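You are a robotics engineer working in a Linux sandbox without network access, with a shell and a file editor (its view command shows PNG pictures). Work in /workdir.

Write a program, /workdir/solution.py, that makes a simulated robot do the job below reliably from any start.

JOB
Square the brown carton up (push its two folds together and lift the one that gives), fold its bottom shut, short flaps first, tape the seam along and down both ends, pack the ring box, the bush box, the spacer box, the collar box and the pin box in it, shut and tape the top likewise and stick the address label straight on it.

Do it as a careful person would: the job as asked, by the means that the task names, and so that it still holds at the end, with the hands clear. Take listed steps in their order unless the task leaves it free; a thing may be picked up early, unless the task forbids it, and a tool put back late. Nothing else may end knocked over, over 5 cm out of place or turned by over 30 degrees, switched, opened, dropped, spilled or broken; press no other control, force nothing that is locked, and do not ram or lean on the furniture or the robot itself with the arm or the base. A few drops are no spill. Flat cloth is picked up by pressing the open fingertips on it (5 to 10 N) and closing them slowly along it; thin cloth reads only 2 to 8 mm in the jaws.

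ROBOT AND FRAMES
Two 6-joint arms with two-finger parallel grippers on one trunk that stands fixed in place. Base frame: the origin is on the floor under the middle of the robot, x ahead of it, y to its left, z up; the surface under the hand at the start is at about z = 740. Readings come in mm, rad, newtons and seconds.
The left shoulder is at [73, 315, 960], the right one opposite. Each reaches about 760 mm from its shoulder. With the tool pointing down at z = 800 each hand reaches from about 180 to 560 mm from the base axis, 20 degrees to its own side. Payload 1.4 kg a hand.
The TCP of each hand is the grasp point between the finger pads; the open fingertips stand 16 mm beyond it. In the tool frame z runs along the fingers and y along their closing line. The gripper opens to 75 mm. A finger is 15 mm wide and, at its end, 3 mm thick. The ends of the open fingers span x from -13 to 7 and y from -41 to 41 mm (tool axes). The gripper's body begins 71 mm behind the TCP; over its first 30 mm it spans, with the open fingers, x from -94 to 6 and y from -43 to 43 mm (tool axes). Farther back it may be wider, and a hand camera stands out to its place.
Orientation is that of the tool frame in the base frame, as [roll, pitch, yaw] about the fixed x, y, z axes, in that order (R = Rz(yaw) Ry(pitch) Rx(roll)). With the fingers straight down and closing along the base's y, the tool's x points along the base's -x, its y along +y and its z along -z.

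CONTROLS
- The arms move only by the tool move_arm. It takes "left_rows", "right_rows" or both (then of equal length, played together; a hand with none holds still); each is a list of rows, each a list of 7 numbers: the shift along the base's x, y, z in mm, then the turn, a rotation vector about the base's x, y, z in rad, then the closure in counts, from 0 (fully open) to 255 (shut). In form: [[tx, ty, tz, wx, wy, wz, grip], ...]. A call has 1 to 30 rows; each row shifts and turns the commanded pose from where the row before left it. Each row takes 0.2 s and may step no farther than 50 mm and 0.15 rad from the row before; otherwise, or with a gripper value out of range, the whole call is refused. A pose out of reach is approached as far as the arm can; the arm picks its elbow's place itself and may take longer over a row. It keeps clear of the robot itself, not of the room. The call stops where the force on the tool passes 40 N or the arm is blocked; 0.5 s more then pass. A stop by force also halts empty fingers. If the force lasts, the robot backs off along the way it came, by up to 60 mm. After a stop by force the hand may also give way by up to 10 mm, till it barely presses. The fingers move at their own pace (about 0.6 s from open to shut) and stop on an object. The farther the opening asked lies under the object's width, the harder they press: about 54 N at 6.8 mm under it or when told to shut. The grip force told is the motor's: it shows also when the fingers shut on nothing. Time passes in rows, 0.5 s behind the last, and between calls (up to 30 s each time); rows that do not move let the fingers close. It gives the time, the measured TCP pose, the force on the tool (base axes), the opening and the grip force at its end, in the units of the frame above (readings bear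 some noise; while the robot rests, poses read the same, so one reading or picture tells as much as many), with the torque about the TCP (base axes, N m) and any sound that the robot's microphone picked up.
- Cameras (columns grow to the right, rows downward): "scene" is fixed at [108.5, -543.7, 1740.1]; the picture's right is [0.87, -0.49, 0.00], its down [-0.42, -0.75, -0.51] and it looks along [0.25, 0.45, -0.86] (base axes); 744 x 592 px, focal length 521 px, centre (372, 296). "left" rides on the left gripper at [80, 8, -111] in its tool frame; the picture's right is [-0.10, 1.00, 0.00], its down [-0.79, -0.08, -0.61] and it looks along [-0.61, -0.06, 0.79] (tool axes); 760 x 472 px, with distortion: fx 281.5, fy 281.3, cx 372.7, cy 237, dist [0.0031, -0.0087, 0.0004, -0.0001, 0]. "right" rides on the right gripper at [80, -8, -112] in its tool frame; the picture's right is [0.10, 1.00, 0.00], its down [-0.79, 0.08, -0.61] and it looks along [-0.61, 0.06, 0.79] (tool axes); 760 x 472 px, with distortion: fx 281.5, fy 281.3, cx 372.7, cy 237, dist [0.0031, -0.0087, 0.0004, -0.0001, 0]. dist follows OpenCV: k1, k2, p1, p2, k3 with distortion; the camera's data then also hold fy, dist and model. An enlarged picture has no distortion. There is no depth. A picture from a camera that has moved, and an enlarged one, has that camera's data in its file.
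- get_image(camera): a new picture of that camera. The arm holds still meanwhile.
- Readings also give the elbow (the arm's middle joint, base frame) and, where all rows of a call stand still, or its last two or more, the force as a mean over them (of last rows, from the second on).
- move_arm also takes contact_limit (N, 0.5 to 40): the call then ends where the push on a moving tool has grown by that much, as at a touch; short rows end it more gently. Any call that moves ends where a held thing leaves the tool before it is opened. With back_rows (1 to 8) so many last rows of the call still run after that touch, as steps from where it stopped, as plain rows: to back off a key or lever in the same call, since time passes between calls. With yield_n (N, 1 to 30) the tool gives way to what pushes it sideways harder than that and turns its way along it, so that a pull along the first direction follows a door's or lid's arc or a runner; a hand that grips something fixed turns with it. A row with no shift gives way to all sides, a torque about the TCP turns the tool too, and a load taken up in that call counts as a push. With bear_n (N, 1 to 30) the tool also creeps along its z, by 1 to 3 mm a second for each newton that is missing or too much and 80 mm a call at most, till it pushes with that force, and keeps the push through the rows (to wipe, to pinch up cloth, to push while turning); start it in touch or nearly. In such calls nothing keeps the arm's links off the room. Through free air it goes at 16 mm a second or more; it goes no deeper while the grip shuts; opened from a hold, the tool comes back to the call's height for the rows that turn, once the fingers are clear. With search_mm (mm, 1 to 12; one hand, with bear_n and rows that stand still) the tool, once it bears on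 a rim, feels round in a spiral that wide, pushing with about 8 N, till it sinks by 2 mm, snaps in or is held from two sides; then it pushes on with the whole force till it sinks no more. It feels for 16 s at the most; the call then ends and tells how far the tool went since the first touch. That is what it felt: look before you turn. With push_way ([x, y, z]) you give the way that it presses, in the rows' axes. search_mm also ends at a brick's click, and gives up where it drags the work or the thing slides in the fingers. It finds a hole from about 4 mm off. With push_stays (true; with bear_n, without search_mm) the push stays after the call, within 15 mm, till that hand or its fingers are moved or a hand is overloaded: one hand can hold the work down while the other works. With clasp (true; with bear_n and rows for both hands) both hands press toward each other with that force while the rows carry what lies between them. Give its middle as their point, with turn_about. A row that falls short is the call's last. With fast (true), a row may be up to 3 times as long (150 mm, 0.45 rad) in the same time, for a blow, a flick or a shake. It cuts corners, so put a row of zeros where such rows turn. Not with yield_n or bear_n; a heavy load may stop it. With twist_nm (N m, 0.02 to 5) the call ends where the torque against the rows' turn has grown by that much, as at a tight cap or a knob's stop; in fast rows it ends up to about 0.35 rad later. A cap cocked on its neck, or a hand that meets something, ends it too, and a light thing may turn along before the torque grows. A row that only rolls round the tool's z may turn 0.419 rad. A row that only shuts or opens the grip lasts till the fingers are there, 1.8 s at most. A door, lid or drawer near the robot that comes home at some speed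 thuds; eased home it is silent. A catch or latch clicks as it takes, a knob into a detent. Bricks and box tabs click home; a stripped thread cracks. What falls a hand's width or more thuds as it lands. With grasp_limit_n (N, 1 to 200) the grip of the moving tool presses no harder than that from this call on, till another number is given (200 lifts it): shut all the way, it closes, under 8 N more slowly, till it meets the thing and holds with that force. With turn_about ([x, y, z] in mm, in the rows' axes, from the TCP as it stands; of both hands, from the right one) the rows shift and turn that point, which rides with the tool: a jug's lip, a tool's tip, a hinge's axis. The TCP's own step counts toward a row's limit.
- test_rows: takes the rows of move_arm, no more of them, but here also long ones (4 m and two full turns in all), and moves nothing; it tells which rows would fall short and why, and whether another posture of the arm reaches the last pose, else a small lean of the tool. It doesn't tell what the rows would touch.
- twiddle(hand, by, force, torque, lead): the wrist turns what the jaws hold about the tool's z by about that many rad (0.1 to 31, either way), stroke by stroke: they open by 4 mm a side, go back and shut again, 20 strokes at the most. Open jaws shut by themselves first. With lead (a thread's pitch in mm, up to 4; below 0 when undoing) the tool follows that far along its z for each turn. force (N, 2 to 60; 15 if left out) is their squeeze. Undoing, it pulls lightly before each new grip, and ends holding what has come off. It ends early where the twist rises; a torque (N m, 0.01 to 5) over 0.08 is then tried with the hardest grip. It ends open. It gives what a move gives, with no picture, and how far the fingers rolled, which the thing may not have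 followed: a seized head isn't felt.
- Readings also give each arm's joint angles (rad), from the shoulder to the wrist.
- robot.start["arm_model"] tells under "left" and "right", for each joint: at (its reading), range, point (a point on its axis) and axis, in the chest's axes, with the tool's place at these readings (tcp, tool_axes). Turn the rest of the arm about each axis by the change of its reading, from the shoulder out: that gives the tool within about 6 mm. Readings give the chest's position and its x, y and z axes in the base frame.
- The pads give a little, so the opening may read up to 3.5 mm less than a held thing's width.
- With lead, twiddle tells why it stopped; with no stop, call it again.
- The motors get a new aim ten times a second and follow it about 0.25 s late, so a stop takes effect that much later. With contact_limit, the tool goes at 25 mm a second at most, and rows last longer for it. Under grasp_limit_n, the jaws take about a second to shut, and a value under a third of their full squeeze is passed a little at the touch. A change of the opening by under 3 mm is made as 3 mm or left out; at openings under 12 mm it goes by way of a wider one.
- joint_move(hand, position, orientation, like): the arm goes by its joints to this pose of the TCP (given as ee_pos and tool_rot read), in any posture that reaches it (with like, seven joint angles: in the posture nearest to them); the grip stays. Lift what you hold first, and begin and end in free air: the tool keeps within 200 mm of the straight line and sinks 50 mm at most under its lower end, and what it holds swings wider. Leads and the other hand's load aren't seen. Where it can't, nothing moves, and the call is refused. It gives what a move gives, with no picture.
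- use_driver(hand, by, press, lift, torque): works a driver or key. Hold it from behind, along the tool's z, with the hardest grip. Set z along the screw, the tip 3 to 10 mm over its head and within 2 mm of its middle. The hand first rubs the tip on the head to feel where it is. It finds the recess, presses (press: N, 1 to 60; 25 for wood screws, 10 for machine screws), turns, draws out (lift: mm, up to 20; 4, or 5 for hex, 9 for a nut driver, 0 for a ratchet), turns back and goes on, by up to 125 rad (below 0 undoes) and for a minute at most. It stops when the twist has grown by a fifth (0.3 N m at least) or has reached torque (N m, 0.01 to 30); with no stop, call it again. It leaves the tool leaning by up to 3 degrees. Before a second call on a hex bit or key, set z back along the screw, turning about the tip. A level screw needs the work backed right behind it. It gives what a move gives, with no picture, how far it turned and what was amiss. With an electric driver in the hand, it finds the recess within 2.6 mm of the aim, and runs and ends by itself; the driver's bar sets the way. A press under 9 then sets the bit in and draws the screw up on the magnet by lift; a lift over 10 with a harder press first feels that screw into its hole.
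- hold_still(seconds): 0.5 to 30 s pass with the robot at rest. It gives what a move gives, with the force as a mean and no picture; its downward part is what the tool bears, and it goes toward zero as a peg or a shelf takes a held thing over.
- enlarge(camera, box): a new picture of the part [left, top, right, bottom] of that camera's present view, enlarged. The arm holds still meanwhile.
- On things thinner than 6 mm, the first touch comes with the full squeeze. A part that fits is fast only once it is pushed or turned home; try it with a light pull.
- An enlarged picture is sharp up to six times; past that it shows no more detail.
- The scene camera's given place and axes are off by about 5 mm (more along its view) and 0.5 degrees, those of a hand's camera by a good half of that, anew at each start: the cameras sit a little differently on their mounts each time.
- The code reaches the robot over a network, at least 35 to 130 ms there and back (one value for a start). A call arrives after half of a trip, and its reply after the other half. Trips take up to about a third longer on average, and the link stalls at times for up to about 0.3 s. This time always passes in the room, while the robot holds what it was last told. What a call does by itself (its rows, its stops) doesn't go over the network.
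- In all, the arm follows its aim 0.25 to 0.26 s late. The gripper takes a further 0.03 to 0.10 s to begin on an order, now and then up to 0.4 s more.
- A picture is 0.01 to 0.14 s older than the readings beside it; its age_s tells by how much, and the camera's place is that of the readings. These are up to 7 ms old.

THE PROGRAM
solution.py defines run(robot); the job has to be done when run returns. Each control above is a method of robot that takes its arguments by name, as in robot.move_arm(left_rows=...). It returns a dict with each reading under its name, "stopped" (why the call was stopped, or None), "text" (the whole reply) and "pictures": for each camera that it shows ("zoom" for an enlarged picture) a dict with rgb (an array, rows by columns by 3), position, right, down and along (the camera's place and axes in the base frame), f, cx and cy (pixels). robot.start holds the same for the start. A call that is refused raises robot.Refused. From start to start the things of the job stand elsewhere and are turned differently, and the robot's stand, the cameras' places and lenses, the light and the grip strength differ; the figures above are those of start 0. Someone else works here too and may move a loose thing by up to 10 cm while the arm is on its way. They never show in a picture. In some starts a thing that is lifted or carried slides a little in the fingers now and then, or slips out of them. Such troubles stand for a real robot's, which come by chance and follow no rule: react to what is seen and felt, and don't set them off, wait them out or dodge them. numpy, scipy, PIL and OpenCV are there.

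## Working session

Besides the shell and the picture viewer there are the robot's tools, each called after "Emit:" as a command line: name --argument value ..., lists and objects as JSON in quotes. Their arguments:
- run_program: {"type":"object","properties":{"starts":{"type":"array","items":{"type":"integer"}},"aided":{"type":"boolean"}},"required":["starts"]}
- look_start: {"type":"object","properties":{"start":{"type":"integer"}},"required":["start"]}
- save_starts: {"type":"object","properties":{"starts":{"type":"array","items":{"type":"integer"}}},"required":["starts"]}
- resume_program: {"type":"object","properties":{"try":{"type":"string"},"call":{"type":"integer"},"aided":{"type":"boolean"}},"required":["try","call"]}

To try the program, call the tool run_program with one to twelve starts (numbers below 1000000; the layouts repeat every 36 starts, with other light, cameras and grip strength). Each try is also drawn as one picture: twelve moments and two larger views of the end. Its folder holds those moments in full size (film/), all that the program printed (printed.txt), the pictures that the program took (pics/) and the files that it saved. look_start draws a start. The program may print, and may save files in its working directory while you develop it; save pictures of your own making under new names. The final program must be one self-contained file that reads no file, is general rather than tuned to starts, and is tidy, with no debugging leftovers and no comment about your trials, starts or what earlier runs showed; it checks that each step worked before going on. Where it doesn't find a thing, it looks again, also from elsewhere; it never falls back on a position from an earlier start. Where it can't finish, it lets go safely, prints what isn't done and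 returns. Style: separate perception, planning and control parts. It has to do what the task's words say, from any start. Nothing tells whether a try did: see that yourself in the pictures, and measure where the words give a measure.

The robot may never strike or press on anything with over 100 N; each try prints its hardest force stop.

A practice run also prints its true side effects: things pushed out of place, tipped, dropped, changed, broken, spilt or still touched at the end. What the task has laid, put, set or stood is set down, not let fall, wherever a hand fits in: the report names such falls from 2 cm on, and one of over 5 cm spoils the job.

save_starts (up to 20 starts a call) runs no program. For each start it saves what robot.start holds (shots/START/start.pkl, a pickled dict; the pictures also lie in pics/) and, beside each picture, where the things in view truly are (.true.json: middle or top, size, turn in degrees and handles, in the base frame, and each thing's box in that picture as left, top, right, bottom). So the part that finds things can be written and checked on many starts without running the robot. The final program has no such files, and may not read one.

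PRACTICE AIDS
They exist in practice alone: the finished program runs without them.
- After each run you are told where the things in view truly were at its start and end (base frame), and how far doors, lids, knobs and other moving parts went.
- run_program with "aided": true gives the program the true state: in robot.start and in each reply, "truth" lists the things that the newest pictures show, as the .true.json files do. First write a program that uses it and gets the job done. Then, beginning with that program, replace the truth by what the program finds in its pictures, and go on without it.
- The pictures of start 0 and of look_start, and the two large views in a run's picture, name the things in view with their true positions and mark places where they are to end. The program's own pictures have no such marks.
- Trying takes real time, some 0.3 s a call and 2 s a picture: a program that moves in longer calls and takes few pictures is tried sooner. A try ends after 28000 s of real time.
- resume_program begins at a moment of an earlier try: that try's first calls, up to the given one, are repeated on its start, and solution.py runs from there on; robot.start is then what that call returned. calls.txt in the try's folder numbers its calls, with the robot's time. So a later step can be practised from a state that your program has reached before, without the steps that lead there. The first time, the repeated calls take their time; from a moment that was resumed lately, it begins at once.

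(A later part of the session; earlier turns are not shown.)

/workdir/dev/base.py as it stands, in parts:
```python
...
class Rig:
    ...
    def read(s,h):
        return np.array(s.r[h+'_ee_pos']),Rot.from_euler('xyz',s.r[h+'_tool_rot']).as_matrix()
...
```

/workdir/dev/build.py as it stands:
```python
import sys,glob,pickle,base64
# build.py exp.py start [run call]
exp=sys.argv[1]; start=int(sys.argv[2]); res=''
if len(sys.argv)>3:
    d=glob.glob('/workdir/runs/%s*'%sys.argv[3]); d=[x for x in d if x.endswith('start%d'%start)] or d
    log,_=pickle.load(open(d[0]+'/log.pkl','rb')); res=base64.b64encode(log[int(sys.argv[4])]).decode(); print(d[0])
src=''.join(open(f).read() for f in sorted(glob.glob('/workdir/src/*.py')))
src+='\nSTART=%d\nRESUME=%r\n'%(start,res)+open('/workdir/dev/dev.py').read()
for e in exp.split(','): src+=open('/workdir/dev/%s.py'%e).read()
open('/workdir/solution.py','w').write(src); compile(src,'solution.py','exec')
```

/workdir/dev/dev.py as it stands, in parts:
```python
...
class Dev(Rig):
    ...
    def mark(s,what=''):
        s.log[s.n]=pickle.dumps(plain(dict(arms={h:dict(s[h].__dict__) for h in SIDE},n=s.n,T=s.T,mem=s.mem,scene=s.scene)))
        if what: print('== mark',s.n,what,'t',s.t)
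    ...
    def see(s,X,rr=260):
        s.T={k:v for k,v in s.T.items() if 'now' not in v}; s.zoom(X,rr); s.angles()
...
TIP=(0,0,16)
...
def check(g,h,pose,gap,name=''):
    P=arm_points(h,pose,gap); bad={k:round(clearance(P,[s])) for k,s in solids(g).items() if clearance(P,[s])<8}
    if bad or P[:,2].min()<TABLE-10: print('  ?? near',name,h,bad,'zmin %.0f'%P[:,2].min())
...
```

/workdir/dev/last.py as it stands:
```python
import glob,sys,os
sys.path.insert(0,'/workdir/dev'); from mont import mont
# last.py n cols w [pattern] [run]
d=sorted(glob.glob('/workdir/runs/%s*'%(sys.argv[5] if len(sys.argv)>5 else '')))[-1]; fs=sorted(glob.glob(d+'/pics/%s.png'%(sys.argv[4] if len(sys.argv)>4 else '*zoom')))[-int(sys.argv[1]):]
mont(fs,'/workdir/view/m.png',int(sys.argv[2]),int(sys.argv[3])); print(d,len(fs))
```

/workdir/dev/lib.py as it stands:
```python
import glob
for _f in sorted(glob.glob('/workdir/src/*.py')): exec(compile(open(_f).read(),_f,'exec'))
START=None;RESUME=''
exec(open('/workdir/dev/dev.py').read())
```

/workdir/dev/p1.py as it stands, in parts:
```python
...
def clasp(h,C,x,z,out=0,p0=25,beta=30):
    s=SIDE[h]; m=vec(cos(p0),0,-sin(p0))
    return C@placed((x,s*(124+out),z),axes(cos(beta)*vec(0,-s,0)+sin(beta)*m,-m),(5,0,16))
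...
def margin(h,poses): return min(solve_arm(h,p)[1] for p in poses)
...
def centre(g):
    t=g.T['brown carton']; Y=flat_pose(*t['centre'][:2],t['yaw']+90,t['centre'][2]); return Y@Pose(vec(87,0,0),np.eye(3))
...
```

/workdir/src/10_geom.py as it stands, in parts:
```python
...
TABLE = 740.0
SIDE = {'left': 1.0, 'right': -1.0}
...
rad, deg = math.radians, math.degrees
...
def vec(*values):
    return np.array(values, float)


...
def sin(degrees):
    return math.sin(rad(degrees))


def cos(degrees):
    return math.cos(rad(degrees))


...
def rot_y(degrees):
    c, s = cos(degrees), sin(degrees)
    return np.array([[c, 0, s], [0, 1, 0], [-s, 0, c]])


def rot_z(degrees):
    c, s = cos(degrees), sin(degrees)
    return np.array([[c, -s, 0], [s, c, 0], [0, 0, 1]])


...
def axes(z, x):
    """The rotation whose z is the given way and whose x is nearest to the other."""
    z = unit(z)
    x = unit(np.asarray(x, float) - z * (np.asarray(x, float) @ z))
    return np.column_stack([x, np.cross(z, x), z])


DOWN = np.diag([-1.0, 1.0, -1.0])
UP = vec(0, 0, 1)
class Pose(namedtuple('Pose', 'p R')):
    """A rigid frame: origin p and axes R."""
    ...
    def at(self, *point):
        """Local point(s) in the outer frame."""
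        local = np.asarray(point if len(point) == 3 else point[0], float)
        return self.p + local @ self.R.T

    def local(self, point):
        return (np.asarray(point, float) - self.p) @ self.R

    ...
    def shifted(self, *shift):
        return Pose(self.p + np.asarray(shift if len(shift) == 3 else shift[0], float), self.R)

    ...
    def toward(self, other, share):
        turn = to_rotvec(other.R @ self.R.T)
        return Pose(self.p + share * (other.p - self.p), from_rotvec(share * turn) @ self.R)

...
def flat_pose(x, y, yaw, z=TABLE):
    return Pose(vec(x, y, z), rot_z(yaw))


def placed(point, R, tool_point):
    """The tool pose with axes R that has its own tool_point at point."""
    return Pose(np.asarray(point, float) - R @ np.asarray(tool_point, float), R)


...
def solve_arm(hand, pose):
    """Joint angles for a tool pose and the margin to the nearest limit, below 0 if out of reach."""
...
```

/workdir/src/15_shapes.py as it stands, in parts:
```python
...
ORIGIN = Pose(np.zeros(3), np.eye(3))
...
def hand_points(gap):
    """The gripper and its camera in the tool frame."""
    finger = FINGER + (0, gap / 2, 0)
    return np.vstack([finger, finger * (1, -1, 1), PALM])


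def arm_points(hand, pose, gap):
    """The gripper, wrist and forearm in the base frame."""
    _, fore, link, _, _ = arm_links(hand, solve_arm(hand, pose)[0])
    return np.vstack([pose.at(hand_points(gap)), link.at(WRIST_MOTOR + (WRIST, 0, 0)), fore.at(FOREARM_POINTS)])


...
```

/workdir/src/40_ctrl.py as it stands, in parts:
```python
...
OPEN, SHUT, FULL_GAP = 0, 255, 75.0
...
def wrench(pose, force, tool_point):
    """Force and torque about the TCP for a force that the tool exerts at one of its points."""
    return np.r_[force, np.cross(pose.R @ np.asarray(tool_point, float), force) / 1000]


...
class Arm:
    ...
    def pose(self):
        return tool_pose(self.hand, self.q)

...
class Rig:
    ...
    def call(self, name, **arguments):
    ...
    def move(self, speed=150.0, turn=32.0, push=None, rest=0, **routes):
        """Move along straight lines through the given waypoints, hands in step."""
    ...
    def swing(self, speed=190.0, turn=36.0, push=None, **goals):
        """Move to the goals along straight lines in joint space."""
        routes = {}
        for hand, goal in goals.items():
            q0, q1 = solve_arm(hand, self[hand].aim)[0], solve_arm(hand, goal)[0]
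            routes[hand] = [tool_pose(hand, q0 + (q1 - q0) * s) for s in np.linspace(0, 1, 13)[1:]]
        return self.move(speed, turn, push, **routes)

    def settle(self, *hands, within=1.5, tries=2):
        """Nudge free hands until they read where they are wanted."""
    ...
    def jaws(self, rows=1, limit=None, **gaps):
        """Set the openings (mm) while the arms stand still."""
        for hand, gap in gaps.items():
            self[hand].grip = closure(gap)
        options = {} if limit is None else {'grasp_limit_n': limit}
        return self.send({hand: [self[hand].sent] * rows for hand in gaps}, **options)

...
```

View /workdir/view/lay0.png

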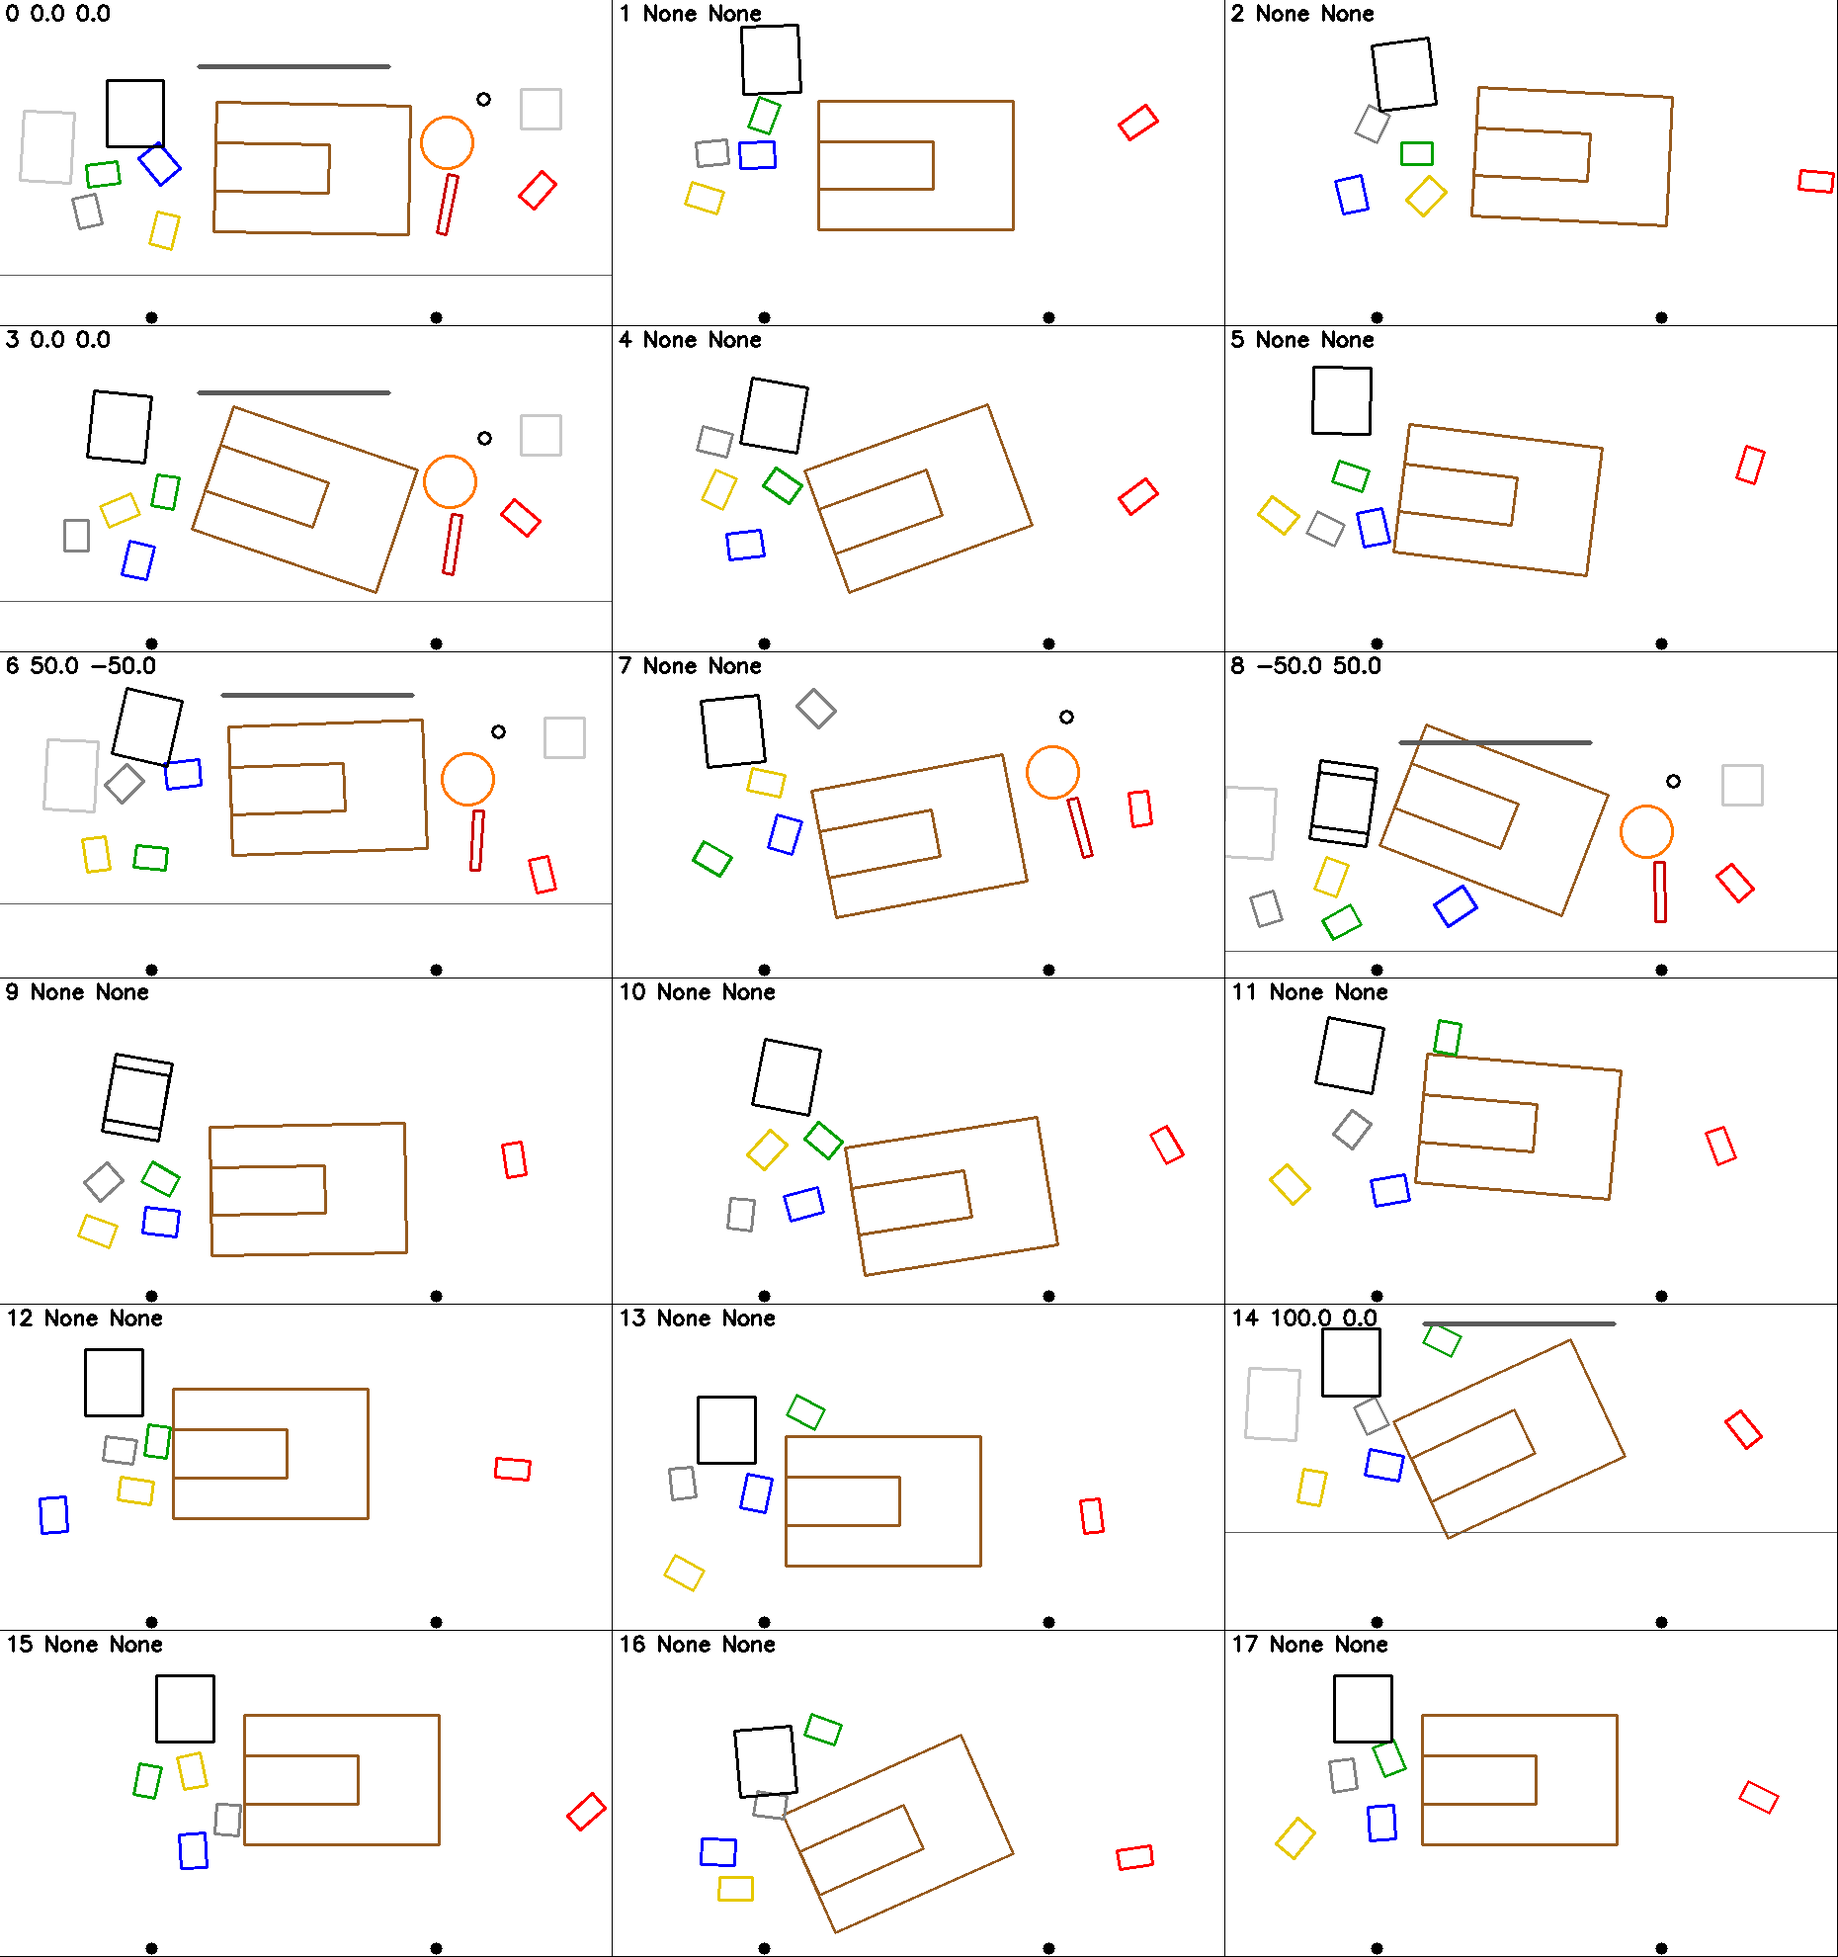

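```bash
cd /workdir && cat > dev/t16.py <<'E'
exec(open('/workdir/dev/lib.py').read()); exec(open('/workdir/dev/p1.py').read())
def test(C,goal,x,z,half0,half1,p0,beta,gap=70):
    path=[C]
    for a in np.linspace(0,90,10):
        F=C.toward(goal,a/90); low=max(half0*cos(a)+half1*sin(a),0)
        path.append(Pose(vec(*F.p[:2],TABLE+low+14),F.R@rot_y(a)))
    E=Pose(goal.p,goal.R@rot_y(90)); path.append(E)
    out=[]
    for h in SIDE:
        P=[clasp(h,C,x,z,35,p0,beta)]+[clasp(h,F,x,z,0,p0,beta) for F in path]+[clasp(h,E,x,z,35,p0,beta)]
        ms=[solve_arm(h,p)[1] for p in P]
        out.append((round(min(ms)),int(np.argmin(ms)),round(min(arm_points(h,p,gap)[:,2].min() for p in P)-TABLE)))
    return out
for beta in (30,40):
  for p0 in (0,10,25):
    print(beta,p0,test(flat_pose(504,-72,24,877),flat_pose(420,0,0,828),-35,0,137,87,p0,beta),test(flat_pose(420,0,0,828),flat_pose(400,20,0,794),-30,0,87,54,p0,beta),test(flat_pose(400,0,0,828),flat_pose(430,-20,5,877),0,35,87,137,p0,beta))
E
python3 dev/t16.py
```

```text
30 0 [(-28, 0, 69), (-71, 2, 48)] [(-27, 1, 30), (-27, 1, 30)] [(-20, 1, 65), (-20, 1, 65)]
30 10 [(-19, 0, 59), (-41, 0, 49)] [(-13, 1, 20), (-13, 1, 20)] [(-5, 1, 56), (-5, 1, 56)]
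30 25 [(-5, 0, 49), (-24, 0, 49)] [(10, 1, 10), (10, 1, 10)] [(15, 12, 47), (-11, 13, 47)]
40 0 [(-31, 0, 79), (0, 0, 79)] [(-36, 1, 30), (-36, 1, 30)] [(-27, 1, 65), (-27, 1, 65)]
40 10 [(-19, 0, 74), (5, 0, 74)] [(-21, 1, 25), (-21, 1, 25)] [(-11, 1, 60), (-11, 1, 60)]
40 25 [(-3, 5, 67), (14, 0, 67)] [(4, 1, 21), (4, 1, 21)] [(16, 1, 56), (-11, 13, 56)]
```

```bash
cd /workdir && cat > dev/p2.py <<'E'
def tumble(C,goal,half0,half1):
    path=[C]
    for a in np.linspace(0,90,10):
        F=C.toward(goal,a/90); path.append(Pose(vec(*F.p[:2],TABLE+half0*cos(a)+half1*sin(a)+12),F.R@rot_y(a)))
    return path+[Pose(goal.p,goal.R@rot_y(90))]
def best_clasp(h,path,x,z,gap=70):
    best=None
    for p0 in range(10,75,5):
        for beta in (20,25,30,35,40,45,50):
            P=[clasp(h,path[0],x,z,35,p0,beta)]+[clasp(h,F,x,z,0,p0,beta) for F in path]+[clasp(h,path[-1],x,z,35,p0,beta)]
            m=min(margin(h,P),min(p.at(hand_points(gap))[:,2].min() for p in P[-3:]+P[:2])-TABLE)
            if best is None or m>best[0]: best=(m,p0,beta)
    return best
def carry(g,path,x,z,gap=70,F=9):
    B={h:best_clasp(h,path,x,z) for h in SIDE}; print('clasp',B)
    g.jaws(left=gap,right=gap)
    both=lambda C,out=0:{h:clasp(h,C,x,z,out,*B[h][1:]) for h in SIDE}
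    C,E=path[0],path[-1]
    for h in SIDE: check(g,h,both(C,30)[h],gap)
    g.swing(**both(C.shifted(0,0,50),45)); g.move(**both(C,30)); g.move(60,**both(C,6)); g.settle(*SIDE)
    def sq(h):
        R0=clasp(h,ORIGIN,x,z,0,*B[h][1:]).R
        return lambda pose: wrench(pose,pose.R@R0.T@vec(0,-F*SIDE[h],0)+0.6*UP,(5,0,16))
    push={h:sq(h) for h in SIDE}
    g.move(30,push=push,rest=2,**both(C,-1))
    g.move(90,25,push=push,**{h:[both(F)[h] for F in path[1:-1]] for h in SIDE}); g.see(E.p)
    g.move(30,push=push,**both(E))
    g.move(30,rest=1,**both(E,2)); g.move(80,**both(E,35)); g.see(E.p)
E
cat > dev/e39.py <<'E'
@guarded
def run(g):
    g.say=False
    g.see(vec(480,-50,850)); C=centre(g); print(C.p,C.yaw)
    carry(g,tumble(C,flat_pose(420,0,0,828),137,87),-35,0); g.mark('lying')
    for k,t in g.T.items():
        if 'carton' in k: print({a:b for a,b in t.items() if a!='box'})
    carry(g,tumble(flat_pose(420,0,0,828),flat_pose(400,20,0,794),87,54),-30,0); g.mark('upright')
    for k,t in g.T.items():
        if 'carton' in k or 'box' in k: print({a:b for a,b in t.items() if a!='box'})
E
python3 dev/build.py p1,p2,e39 6 044 239
```

```text
/workdir/runs/044_start6
```

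Emit:
resume_program --try "044_start6" --call 239 --aided true

```text
start 6: the program ran to its end; ended at 400 s after 27 calls; force stops 0; side effects: none; picture: runs/045_start6/film.png
truly, at the start (base frame, mm): brown carton middle [502.0, 14.0, 742.0], turned -88.0 degrees; ring box middle [533.0, 234.0, 760.0], turned -174.0 degrees; brown carton inside top [457.0, 13.0, 828.0], turned -88.0 degrees; bush box middle [364.0, 417.0, 757.0], turned -82.0 degrees; spacer box middle [357.0, 302.0, 755.0], turned 174.0 degrees; collar box middle [513.0, 358.0, 756.0], turned 44.0 degrees; pin box middle [321.0, -524.0, 754.0], turned 103.0 degrees; address label middle [632.0, 310.0, 815.0], turned -103.0 degrees; red tape gun middle [484.0, -373.0, 769.0], turned -3.0 degrees; brown carton right bottom flap middle [417.0, -193.0, 745.0], turned to -0.0 degrees (shut 90.0, open 0.0); brown carton back bottom flap middle [412.0, -158.0, 752.0], turned to 0.0 degrees (shut 90.0, open 0.0); delivery note pad middle [530.0, 470.0, 746.0], turned -93.0 degrees; twine spool middle [610.0, -570.0, 785.0], turned -90.0 degrees; brown carton back wall middle [506.0, -156.0, 752.0], turned to 178.0 degrees (shut 90.0, open 0.0); brown carton right top flap middle [597.0, -188.0, 745.0], turned to -0.0 degrees (shut 90.0, open 0.0)
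truly, at the end (base frame, mm): brown carton middle [486.0, 23.0, 792.0], turned -91.0 degrees; ring box middle [533.0, 234.0, 760.0], turned -174.0 degrees; brown carton inside top [399.0, 25.0, 748.0], turned -91.0 degrees; spacer box middle [357.0, 302.0, 755.0], turned 174.0 degrees; collar box middle [513.0, 358.0, 756.0], turned 44.0 degrees; pin box middle [321.0, -524.0, 754.0], turned 103.0 degrees; address label middle [632.0, 310.0, 815.0], turned -103.0 degrees; brown carton left wall middle [401.0, 144.0, 792.0], turned to 88.0 degrees (shut 90.0, open 0.0); brown carton right wall middle [397.0, -100.0, 792.0], turned to 88.0 degrees (shut 90.0, open 0.0); brown carton right top flap middle [397.0, -100.0, 882.0], turned to -0.0 degrees (shut 90.0, open 0.0); brown carton left top flap middle [401.0, 143.0, 882.0], turned to 1.1 degrees (shut 90.0, open 0.0); brown carton left bottom flap middle [402.0, 101.0, 746.0], turned to 90.4 degrees (shut 90.0, open 0.0); brown carton right bottom flap middle [396.0, -57.0, 746.0], turned to 90.1 degrees (shut 90.0, open 0.0); brown carton front bottom flap middle [443.0, 24.0, 742.0], turned to 90.3 degrees (shut 90.0, open 0.0); brown carton front top flap middle [486.0, 23.0, 886.0], turned to -0.5 degrees (shut 90.0, open 0.0); brown carton back wall middle [312.0, 21.0, 792.0], turned to 92.0 degrees (shut 90.0, open 0.0)
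truly, parts that move: brown carton right bottom flap turns from 90 (shut) to 0 (open) degrees: -0 at the start, -0 to 92.9 on the way, 90.1 at the end; brown carton back bottom flap turns from 90 (shut) to 0 (open) degrees: 0 at the start, 0 to 90.3 on the way, 90.1 at the end; brown carton back wall turns from 90 (shut) to 0 (open) degrees: 178 at the start, 92 to 178 on the way, 92 at the end; brown carton right top flap turns from 90 (shut) to 0 (open) degrees: -0 at the start, -0 to -0 on the way, -0 at the end; brown carton left bottom flap turns from 90 (shut) to 0 (open) degrees: 93.3 at the start, 90.4 to 93.3 on the way, 90.4 at the end; brown carton front bottom flap turns from 90 (shut) to 0 (open) degrees: 90.3 at the start, 90.3 to 90.4 on the way, 90.3 at the end; brown carton left wall turns from 90 (shut) to 0 (open) degrees: 88 at the start, 88 to 88 on the way, 88 at the end; brown carton left top flap turns from 90 (shut) to 0 (open) degrees: 1.2 at the start, 1.1 to 1.2 on the way, 1.1 at the end
'ring box', 'centre': [533.0, 234.0, 760.0], 'size': [54.0, 72.0, 40.0], 'yaw': -174.0, 'tilt': 0, 'foot_top_z': [740.0, 780.0]}
{'name': 'brown carton inside', 'top': [399.0, 25.0, 748.0], 'size': [228.0, 158.0], 'yaw': -91.0}
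{'name': 'bush box', 'centre': [364.0, 417.0, 757.0], 'size': [48.0, 70.0, 34.0], 'yaw': -82.0, 'tilt': 0, 'foot_top_z': [740.0, 774.0]}
{'name': 'spacer box', 'centre': [357.0, 302.0, 755.0], 'size': [46.0, 66.0, 30.0], 'yaw': 174.0, 'tilt': 0, 'foot_top_z': [740.0, 770.0]}
{'name': 'collar box', 'centre': [513.0, 358.0, 756.0], 'size': [50.0, 64.0, 32.0], 'yaw': 44.0, 'tilt': 0, 'foot_top_z': [740.0, 772.0]}
{'name': 'pin box', 'centre': [321.0, -524.0, 754.0], 'size': [40.0, 70.0, 28.0], 'yaw': 103.0, 'tilt': 0, 'foot_top_z': [740.0, 768.0]}
{'name': 'brown carton left wall', 'centre': [401.0, 144.0, 792.0], 'moves': 'turns', 'axis': [0.0, 0.0, -1.0], 'pivot': [316.0, 141.0, 792.0], 'now': 88.0, 'shut_open': [90.0, 0.0]}
{'name': 'brown carton right wall', 'centre': [397.0, -100.0, 792.0], 'moves': 'turns', 'axis': [0.0, 0.0, -1.0], 'pivot': [482.0, -97.0, 792.0], 'now': 88.0, 'shut_open': [90.0, 0.0]}
{'name': 'brown carton right top flap', 'centre': [397.0, -100.0, 882.0], 'handles': [[397.0, -100.0, 917.0]], 'moves': 'turns', 'axis': [-1.0, -0.02, 0.0], 'pivot': [397.0, -100.0, 839.0], 'now': -0.0, 'shut_open': [90.0, 0.0]}
{'name': 'brown carton left top flap', 'centre': [401.0, 143.0, 882.0], 'handles': [[401.0, 142.0, 917.0]], 'moves': 'turns', 'axis': [1.0, 0.02, 0.0], 'pivot': [401.0, 144.0, 839.0], 'now': 1.1, 'shut_open': [90.0, 0.0]}
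{'name': 'brown carton left bottom flap', 'centre': [402.0, 101.0, 746.0], 'handles': [[375.0, 65.0, 746.0]], 'moves': 'turns', 'axis': [-1.0, -0.02, 0.0], 'pivot': [401.0, 144.0, 746.0], 'now': 90.4, 'shut_open': [90.0, 0.0]}
{'name': 'brown carton right bottom flap', 'centre': [396.0, -57.0, 746.0], 'handles': [[423.0, -21.0, 746.0]], 'moves': 'turns', 'axis': [1.0, 0.02, 0.0], 'pivot': [397.0, -100.0, 746.0], 'now': 90.1, 'shut_open': [90.0, 0.0]}
{'name': 'brown carton front bottom flap', 'centre': [443.0, 24.0, 742.0], 'handles': [[409.0, 64.0, 742.0]], 'moves': 'turns', 'axis': [0.02, 1.0, 0.0], 'pivot': [486.0, 23.0, 742.0], 'now': 90.3, 'shut_open': [90.0, 0.0]}
{'name': 'brown carton front top flap', 'centre': [486.0, 23.0, 886.0], 'handles': [[487.0, 23.0, 921.0]], 'moves': 'turns', 'axis': [-0.02, -1.0, 0.0], 'pivot': [486.0, 23.0, 843.0], 'now': -0.5, 'shut_open': [90.0, 0.0]}
```

```bash
cd /workdir && grep -v "^{" runs/045_start6/printed.txt | head -40; python3 dev/last.py 6 3 520
```

```text
   #240 bb=90 fb=90 lb=93 lt=1 bw=92 lw=88 rw=88 [425.0, -108.0, 876.0] [240.0, 101.0, 4.0] -66.0 90
[504.5 -72.6 876. ] 24.000000000000004
clasp {'left': (np.float64(-1.9759335406184277), 20, 45), 'right': (np.float64(16.03104558396121), 20, 50)}
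  !! reach left [397.2  64.4 878.7] [ 33.3  34.1 159.1 -89.  100.2 107. ] -1.0
  !! reach left [404.5  62.6 927.5] [ 26.7   6.5 151.8 -41.1  83.6 117.4] 0.6
   #249 bb=90 fb=90 lb=92 rb=91 ft=-1 lt=1 rt=-0 lw=88 rw=88 [398.0, 4.0, 915.0] [240.0, 101.0, 4.0] -89.0 180
   #253 bb=90 fb=90 lb=92 rb=91 ft=-1 lt=1 rt=-0 lw=88 rw=88 [398.0, 5.0, 915.0] [240.0, 101.0, 4.0] -89.0 180
== mark 253 lying t 380.3
clasp {'left': (np.float64(15.294345866299054), 30, 35), 'right': (np.float64(15.495371157699537), 30, 35)}
   #262 bb=90 fb=90 lb=91 rb=90 lt=1 rt=-0 lw=88 rw=88 [479.0, 23.0, 849.0] [240.0, 101.0, 4.0] -92.0 110
   #266 fb=90 lb=90 rb=90 ft=-0 lt=1 rt=-0 lw=88 rw=88 [486.0, 23.0, 792.0] [240.0, 101.0, 4.0] -91.0 90
== mark 266 upright t 399.9
/workdir/runs/045_start6 6
```

View /workdir/view/m.png

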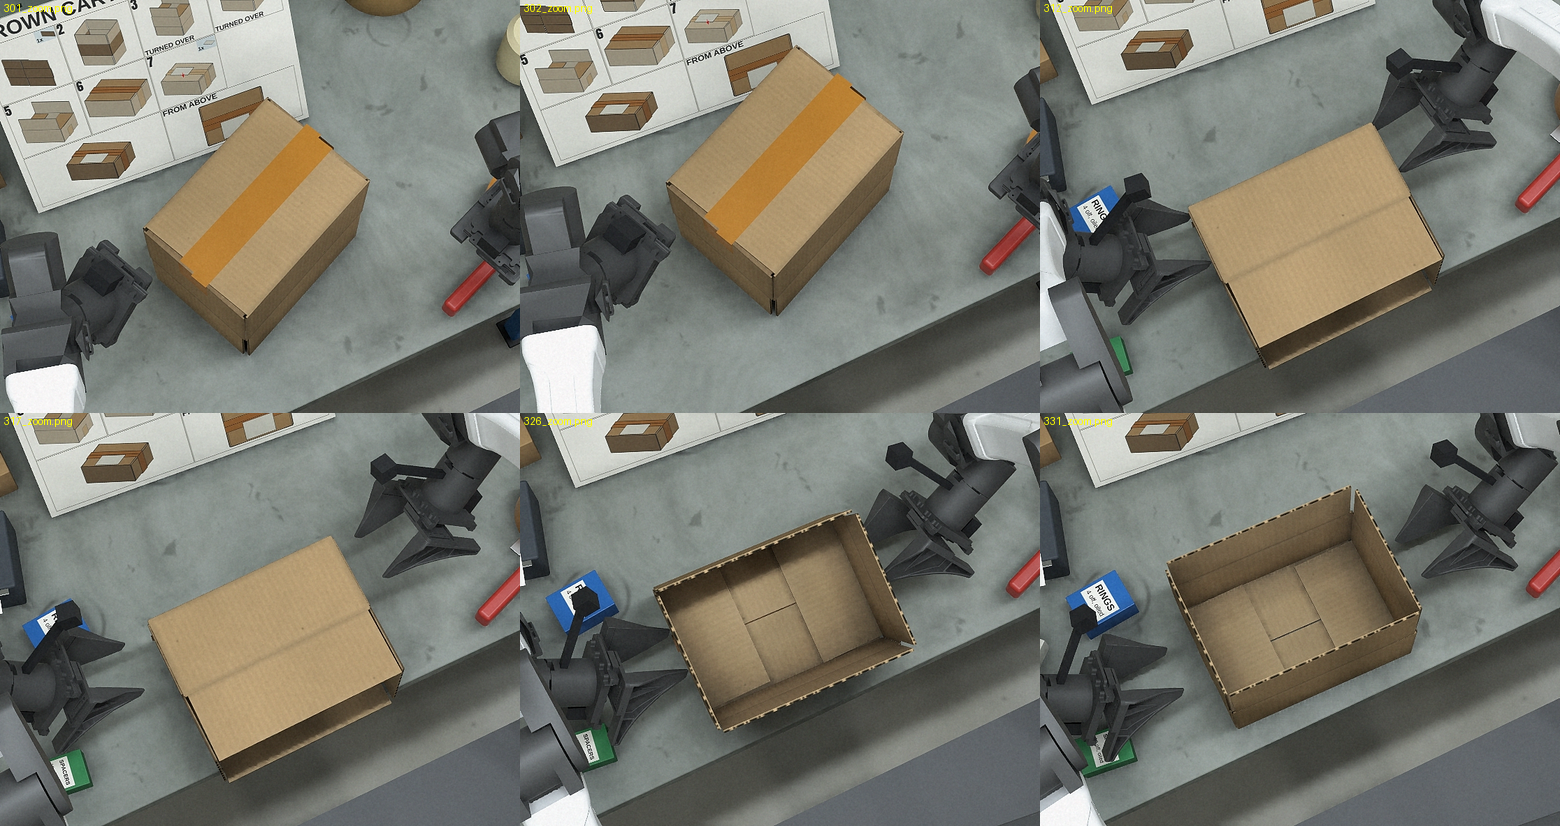

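```bash
cd /workdir && grep "#" runs/028_start6/printed.txt | cut -c1-110; cat >> dev/p2.py <<'E'
def spread_tip(h,S,a,r=64,inn=0):
    s=SIDE[h]; t=np.interp(a,[0,130],[22,38]); n=3+inn
    p=(0,s*(120+r*sin(a)-n*cos(a)),r*cos(a)+n*sin(a))
    return S@placed(p,axes((0,-s*sin(t),-cos(t)),(0,s,0)),(3,0,16))
def spread_push(S,s,full=2.8):
    def f(pose):
        p=S.local(pose.at(TIP)); a=deg(math.atan2(s*p[1]-120,p[2]))
        return wrench(pose,S.R@vec(0,s*cos(a),-sin(a))*full*np.clip(a/60,0,1),TIP)
    return f
E
cat > dev/e40.py <<'E'
@guarded
def run(g):
    g.say=False
    S=flat_pose(399,22,-1,839)
    both=lambda a,**k:{h:spread_tip(h,S,a,**k) for h in SIDE}
    push={h:spread_push(S,s,3.5) for h,s in SIDE.items()}
    g.move(**{h:g[h].aim.shifted(0,30*s,60) for h,s in SIDE.items()})
    g.jaws(left=0,right=0); g.swing(**both(0,r=120,inn=-40)); g.move(**both(0,r=115,inn=35)); g.move(60,**both(0,r=70,inn=32)); g.settle(*SIDE); g.see(S.p,220)
    g.move(60,**both(0,r=72,inn=0)); a0=0
    for top in (60,100,130):
        g.move(70,push=push,**{h:[both(a,r=np.interp(a,[0,40],[74,64]))[h] for a in np.linspace(a0,top,10)] for h in SIDE}); g.see(S.p,220); a0=20
        g.move(70,**{h:[both(a)[h] for a in np.linspace(top,a0,8)] for h in SIDE}); g.see(S.p,220)
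    g.mark('spread')
E
python3 dev/build.py p1,p2,e40 6 045 266
```

```text
   #110 bb=-1 fb=-2 lb=172 rb=172 lt=1 rt=-0 bw=92 lw=88 rw=88 [326.0, 15.0, 876.0] [240.0, 101.0, 4.0] -90.0 
   #112 bb=-1 fb=-2 lb=100 rb=100 lt=1 rt=-0 bw=92 lw=88 rw=88 [326.0, 15.0, 876.0] [240.0, 101.0, 4.0] -90.0 
   #117 bb=-1 fb=-1 lb=98 rb=98 ft=1 lt=1 bw=92 lw=88 rw=88 [326.0, 36.0, 876.0] [240.0, 101.0, 4.0] -90.0 90
   #119 bb=-1 fb=-1 lb=98 rb=98 ft=1 lt=1 bw=92 lw=88 rw=88 [326.0, 36.0, 876.0] [240.0, 101.0, 4.0] -90.0 90
/workdir/runs/045_start6
```

Emit:
resume_program --try "045_start6" --call 266 --aided true

```text
start 6: the program ran to its end; ended at 430 s after 21 calls; force stops 0; side effects: none; picture: runs/046_start6/film.png
truly, at the start (base frame, mm): brown carton middle [502.0, 14.0, 742.0], turned -88.0 degrees; ring box middle [533.0, 234.0, 760.0], turned -174.0 degrees; brown carton inside top [457.0, 13.0, 828.0], turned -88.0 degrees; bush box middle [364.0, 417.0, 757.0], turned -82.0 degrees; spacer box middle [357.0, 302.0, 755.0], turned 174.0 degrees; collar box middle [513.0, 358.0, 756.0], turned 44.0 degrees; pin box middle [321.0, -524.0, 754.0], turned 103.0 degrees; address label middle [632.0, 310.0, 815.0], turned -103.0 degrees; red tape gun middle [484.0, -373.0, 769.0], turned -3.0 degrees; brown carton right bottom flap middle [417.0, -193.0, 745.0], turned to -0.0 degrees (shut 90.0, open 0.0); brown carton back bottom flap middle [412.0, -158.0, 752.0], turned to 0.0 degrees (shut 90.0, open 0.0); delivery note pad middle [530.0, 470.0, 746.0], turned -93.0 degrees; twine spool middle [610.0, -570.0, 785.0], turned -90.0 degrees; brown carton back wall middle [506.0, -156.0, 752.0], turned to 178.0 degrees (shut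 90.0, open 0.0); brown carton right top flap middle [597.0, -188.0, 745.0], turned to -0.0 degrees (shut 90.0, open 0.0)
truly, at the end (base frame, mm): brown carton middle [496.0, 24.0, 792.0], turned -92.0 degrees; ring box middle [533.0, 234.0, 760.0], turned -174.0 degrees; brown carton inside top [410.0, 28.0, 748.0], turned -92.0 degrees; bush box middle [364.0, 417.0, 757.0], turned -82.0 degrees; spacer box middle [357.0, 302.0, 755.0], turned 174.0 degrees; collar box middle [513.0, 358.0, 756.0], turned 44.0 degrees; pin box middle [321.0, -524.0, 754.0], turned 103.0 degrees; address label middle [632.0, 310.0, 815.0], turned -103.0 degrees; brown carton left top flap middle [415.0, 186.0, 856.0], turned to -66.7 degrees (shut 90.0, open 0.0); brown carton right top flap middle [405.0, -135.0, 859.0], turned to -62.0 degrees (shut 90.0, open 0.0); brown carton left wall middle [414.0, 147.0, 792.0], turned to 88.0 degrees (shut 90.0, open 0.0); brown carton right wall middle [405.0, -97.0, 792.0], turned to 88.0 degrees (shut 90.0, open 0.0); brown carton back top flap middle [323.0, 26.0, 886.0], turned to 0.8 degrees (shut 90.0, open 0.0); brown carton front top flap middle [497.0, 24.0, 886.0], turned to -0.5 degrees (shut 90.0, open 0.0); brown carton left bottom flap middle [414.0, 104.0, 746.0], turned to 90.0 degrees (shut 90.0, open 0.0); brown carton right bottom flap middle [405.0, -54.0, 746.0], turned to 90.0 degrees (shut 90.0, open 0.0)
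truly, parts that move: brown carton right bottom flap turns from 90 (shut) to 0 (open) degrees: -0 at the start, -0 to 92.9 on the way, 90 at the end; brown carton back bottom flap turns from 90 (shut) to 0 (open) degrees: 0 at the start, 0 to 90.2 on the way, 90 at the end; brown carton back wall turns from 90 (shut) to 0 (open) degrees: 178 at the start, 92 to 178 on the way, 92 at the end; brown carton right top flap turns from 90 (shut) to 0 (open) degrees: -0 at the start, -120.4 to -0 on the way, -62 at the end; brown carton left wall turns from 90 (shut) to 0 (open) degrees: 88 at the start, 88 to 88 on the way, 88 at the end; brown carton left bottom flap turns from 90 (shut) to 0 (open) degrees: 93.3 at the start, 90 to 93.3 on the way, 90 at the end; brown carton left top flap turns from 90 (shut) to 0 (open) degrees: 1.2 at the start, -128.7 to 1.2 on the way, -66.7 at the end; brown carton front bottom flap turns from 90 (shut) to 0 (open) degrees: 90.4 at the start, 90.3 to 90.4 on the way, 90.3 at the end
   #274 lb=90 bt=1 ft=-0 lt=1 rt=-0 bw=92 lw=88 rw=88 [486.0, 23.0, 792.0] [240.0, 101.0, 4.0] -91.0 90
   #277 lb=90 rb=90 bt=1 ft=-0 lt=-54 rt=-47 lw=88 rw=88 [486.0, 26.0, 792.0] [240.0, 101.0, 4.0] -92.0 90
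   #279 lb=90 rb=90 bt=1 ft=-0 lt=-25 rt=-22 lw=88 rw=88 [486.0, 25.0, 792.0] [240.0, 101.0, 4.0] -92.0 90
   #281 lb=90 rb=90 bt=1 ft=-0 lt=-99 rt=-92 lw=88 rw=88 [486.0, 26.0, 792.0] [240.0, 101.0, 4.0] -92.0 90
   #283 lb=90 rb=90 bt=1 ft=-0 lt=-50 rt=-46 lw=88 rw=88 [488.0, 25.0, 792.0] [240.0, 101.0, 4.0] -92.0 90
   #285 bb=90 lb=90 rb=90 lt=-129 rt=-120 bw=92 lw=88 rw=88 [488.0, 25.0, 792.0] [240.0, 101.0, 4.0] -92.0 90
   #287 lb=90 rb=90 bt=1 ft=-0 lt=-67 rt=-62 lw=88 rw=88 [496.0, 24.0, 792.0] [240.0, 101.0, 4.0] -92.0 90
== mark 287 spread t 430.0
```

```bash
cd /workdir && cat >> dev/p2.py <<'E'
SLOTS={'ring':(28,75,0),'bush':(30,0,0),'spacer':(-33,76,0),'collar':(-31,2,0),'pin':(22,6,34)}
def box_pose(g,n):
    t=g.T[n+' box']; return flat_pose(*t['centre'][:2],t['yaw']+90,t['foot_top_z'][1]),t['size']
def pack(g,n,S):
    h='right' if n=='pin' else 'left'; s=SIDE[h]
    B,size=box_pose(g,n)
    Gs=[Pose(B.at(0,0,-3),B.R@rot_z(a)@DOWN) for a in (0,180)]
    P=max(Gs,key=lambda P:margin(h,[P,P.shifted(0,0,80)])); print(n,margin(h,[P,P.shifted(0,0,80)]))
    g[h].grip=OPEN; g.swing(**{h:P.shifted(0,0,110)}); g.move(100,**{h:P.shifted(0,0,30)}); g.settle(h); g.move(60,**{h:P}); g.jaws(3,**{h:0}); print('gap',g[h].opening)
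    g[h].load=(1.5,vec(0,0,12)); g.move(100,**{h:P.shifted(0,0,110)})
    g.call('hold_still',seconds=0.5); print('F',g[h].force)
    w,u,z=SLOTS[n]; R=axes(-UP,(0,s,0)); at=lambda w,u,z:S@Pose(vec(w,u,z),R)
    zt=748-839+z+size[2]-3
    g.swing(**{h:at(0,s*230,95)}); g.move(**{h:[at(0,s*150,92),at(w*.4,u,55)]}); g.settle(h); g.move(80,**{h:[at(w*.5,u,15),at(w,u,zt+45)]}); g.settle(h)
    g.move(50,**{h:at(w,u,zt)}); print('down',S.local(g[h].pose.p),zt,g[h].force); g[h].load=None
    g.jaws(2,**{h:size[0]+7}); g.move(80,**{h:[at(w,u,zt+25),at(w*.4,u,20),at(0,s*150,80),at(0,s*230,90)]}); g.see(S.p,220)
    t=g.T[n+' box']; print(n,S.local(t['centre']),t['yaw'],t['tilt'])
E
cat > dev/e41.py <<'E'
@guarded
def run(g):
    g.say=False
    S=flat_pose(410,25,-2,839)
    g.move(**{h:g[h].aim.shifted(0,90*s,40) for h,s in SIDE.items()})
    for n in SLOTS:
        pack(g,n,S); g.mark(n)
        t=g.T['brown carton inside']; S=flat_pose(t['top'][0],t['top'][1]-3,t['yaw']+90,839)
E
python3 dev/build.py p1,p2,e41 6 046 287
```

```text
/workdir/runs/046_start6
```

Emit:
resume_program --try "046_start6" --call 287 --aided true

```text
start 6: the program ran to its end; ended at 613 s after 96 calls; force stops 0; side effects: none; picture: runs/047_start6/film.png
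truly, at the start (base frame, mm): brown carton middle [502.0, 14.0, 742.0], turned -88.0 degrees; ring box middle [533.0, 234.0, 760.0], turned -174.0 degrees; brown carton inside top [457.0, 13.0, 828.0], turned -88.0 degrees; bush box middle [364.0, 417.0, 757.0], turned -82.0 degrees; spacer box middle [357.0, 302.0, 755.0], turned 174.0 degrees; collar box middle [513.0, 358.0, 756.0], turned 44.0 degrees; pin box middle [321.0, -524.0, 754.0], turned 103.0 degrees; address label middle [632.0, 310.0, 815.0], turned -103.0 degrees; red tape gun middle [484.0, -373.0, 769.0], turned -3.0 degrees; brown carton right bottom flap middle [417.0, -193.0, 745.0], turned to -0.0 degrees (shut 90.0, open 0.0); brown carton back bottom flap middle [412.0, -158.0, 752.0], turned to 0.0 degrees (shut 90.0, open 0.0); delivery note pad middle [530.0, 470.0, 746.0], turned -93.0 degrees; twine spool middle [610.0, -570.0, 785.0], turned -90.0 degrees; brown carton back wall middle [506.0, -156.0, 752.0], turned to 178.0 degrees (shut 90.0, open 0.0); brown carton right top flap middle [597.0, -188.0, 745.0], turned to -0.0 degrees (shut 90.0, open 0.0)
truly, at the end (base frame, mm): brown carton middle [487.0, 21.0, 792.0], turned -93.0 degrees; ring box middle [492.0, 241.0, 760.0], turned -175.0 degrees; brown carton inside top [400.0, 25.0, 748.0], turned -93.0 degrees; bush box middle [434.0, 20.0, 762.0], turned 179.0 degrees; spacer box middle [371.0, 107.0, 762.0], turned -2.0 degrees; collar box middle [369.0, 29.0, 761.0], turned -2.0 degrees; pin box middle [417.0, 20.0, 793.0], turned 177.0 degrees; address label middle [632.0, 310.0, 815.0], turned -103.0 degrees; brown carton left top flap middle [406.0, 184.0, 856.0], turned to -66.4 degrees (shut 90.0, open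 0.0); brown carton right top flap middle [393.0, -137.0, 860.0], turned to -61.6 degrees (shut 90.0, open 0.0); brown carton left wall middle [406.0, 144.0, 792.0], turned to 88.0 degrees (shut 90.0, open 0.0); brown carton right wall middle [394.0, -99.0, 792.0], turned to 88.0 degrees (shut 90.0, open 0.0); brown carton left bottom flap middle [405.0, 101.0, 746.0], turned to 89.8 degrees (shut 90.0, open 0.0); brown carton right bottom flap middle [394.0, -56.0, 746.0], turned to 89.8 degrees (shut 90.0, open 0.0); brown carton back top flap middle [312.0, 24.0, 886.0], turned to -1.1 degrees (shut 90.0, open 0.0); brown carton front top flap middle [487.0, 21.0, 886.0], turned to -0.7 degrees (shut 90.0, open 0.0)
truly, parts that move: brown carton right bottom flap turns from 90 (shut) to 0 (open) degrees: -0 at the start, -0 to 90.1 on the way, 89.8 at the end; brown carton back bottom flap turns from 90 (shut) to 0 (open) degrees: 0 at the start, 0 to 90 on the way, 90 at the end; brown carton back wall turns from 90 (shut) to 0 (open) degrees: 178 at the start, 92 to 178 on the way, 92 at the end; brown carton right top flap turns from 90 (shut) to 0 (open) degrees: -0 at the start, -120.4 to -0 on the way, -61.6 at the end; brown carton left wall turns from 90 (shut) to 0 (open) degrees: 88 at the start, 88 to 88 on the way, 88 at the end; brown carton right wall turns from 90 (shut) to 0 (open) degrees: 88 at the start, 88 to 88 on the way, 88 at the end; brown carton left top flap turns from 90 (shut) to 0 (open) degrees: 1.1 at the start, -128.7 to 1.1 on the way, -66.4 at the end; brown carton left bottom flap turns from 90 (shut) to 0 (open) degrees: 90.4 at the start, 89.8 to 90.4 on the way, 89.8 at the end
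ring 19.253480797812216
gap 0.0
F [-0.7 -1.2 -4. ]
down [ 26.5  76.  -54.2] -54.0 [ 0.2 -0.1  2.5]
   #307 lb=90 rb=90 bt=1 ft=-0 lt=-67 rt=-62 bw=92 lw=88 rw=88 [496.0, 23.0, 792.0] [240.0, 101.0, 4.0] -92.0 90
ring [ 74.4 218.7 -79. ] -175.0 0
== mark 307 ring t 471.2
bush 36.19651267484754
gap 47.8
F [-0.6 -0.4 -7.4]
down [ 32.8  -2.2 -57.4] -60.0 [-0.5 -0.6  3.3]
   #326 lb=90 rb=90 bt=1 ft=-1 lt=-66 rt=-62 lw=88 rw=88 [498.0, 22.0, 792.0] [240.0, 101.0, 4.0] -92.0 90
bush [ 34.1  -1.8 -76. ] 179.0 3
== mark 326 bush t 506.9
spacer 42.23219369798177
gap 45.6
F [-0.7 -0.6 -6.2]
down [-38.   77.7 -69. ] -64.0 [0.  0.2 2.1]
   #345 lb=90 rb=90 bt=-1 ft=-1 lt=-66 rt=-62 lw=88 rw=88 [492.0, 23.0, 792.0] [240.0, 101.0, 4.0] -92.0 90
spacer [-37.9  82.7 -77. ] -2.0 0
== mark 345 spacer t 546.4
collar 17.711989794351425
gap 49.6
F [-0.4 -0.1 -6. ]
down [-36.5   4.6 -62. ] -62.0 [ 0.6 -0.9  4.8]
   #364 lb=90 rb=90 bt=-1 ft=-1 lt=-66 rt=-62 lw=88 rw=88 [487.0, 21.0, 792.0] [240.0, 101.0, 4.0] -93.0 90
collar [-36.2   4.7 -78. ] -2.0 3
== mark 364 collar t 579.3
pin 37.09545320184168
gap 39.5
F [-0.9  1.1 -7.1]
  !! reach right [409.1  27.5 894. ] [ 46.6  70.5  13.8  95.8  90.  -40.4] -7.8
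  !! reach right [422.3  26.8 852. ] [ 45.5  75.2  13.8  91.1  90.  -41.5] -3.1
down [ 18.9   2.8 -27.8] -32.0 [10.7 11.4 -0.7]
   #383 lb=90 rb=90 bt=-1 ft=-1 lt=-66 rt=-62 lw=88 rw=88 [487.0, 21.0, 792.0] [240.0, 101.0, 4.0] -93.0 90
pin [ 17.1  -1.1 -46. ] 177.0 3
== mark 383 pin t 613.1
```

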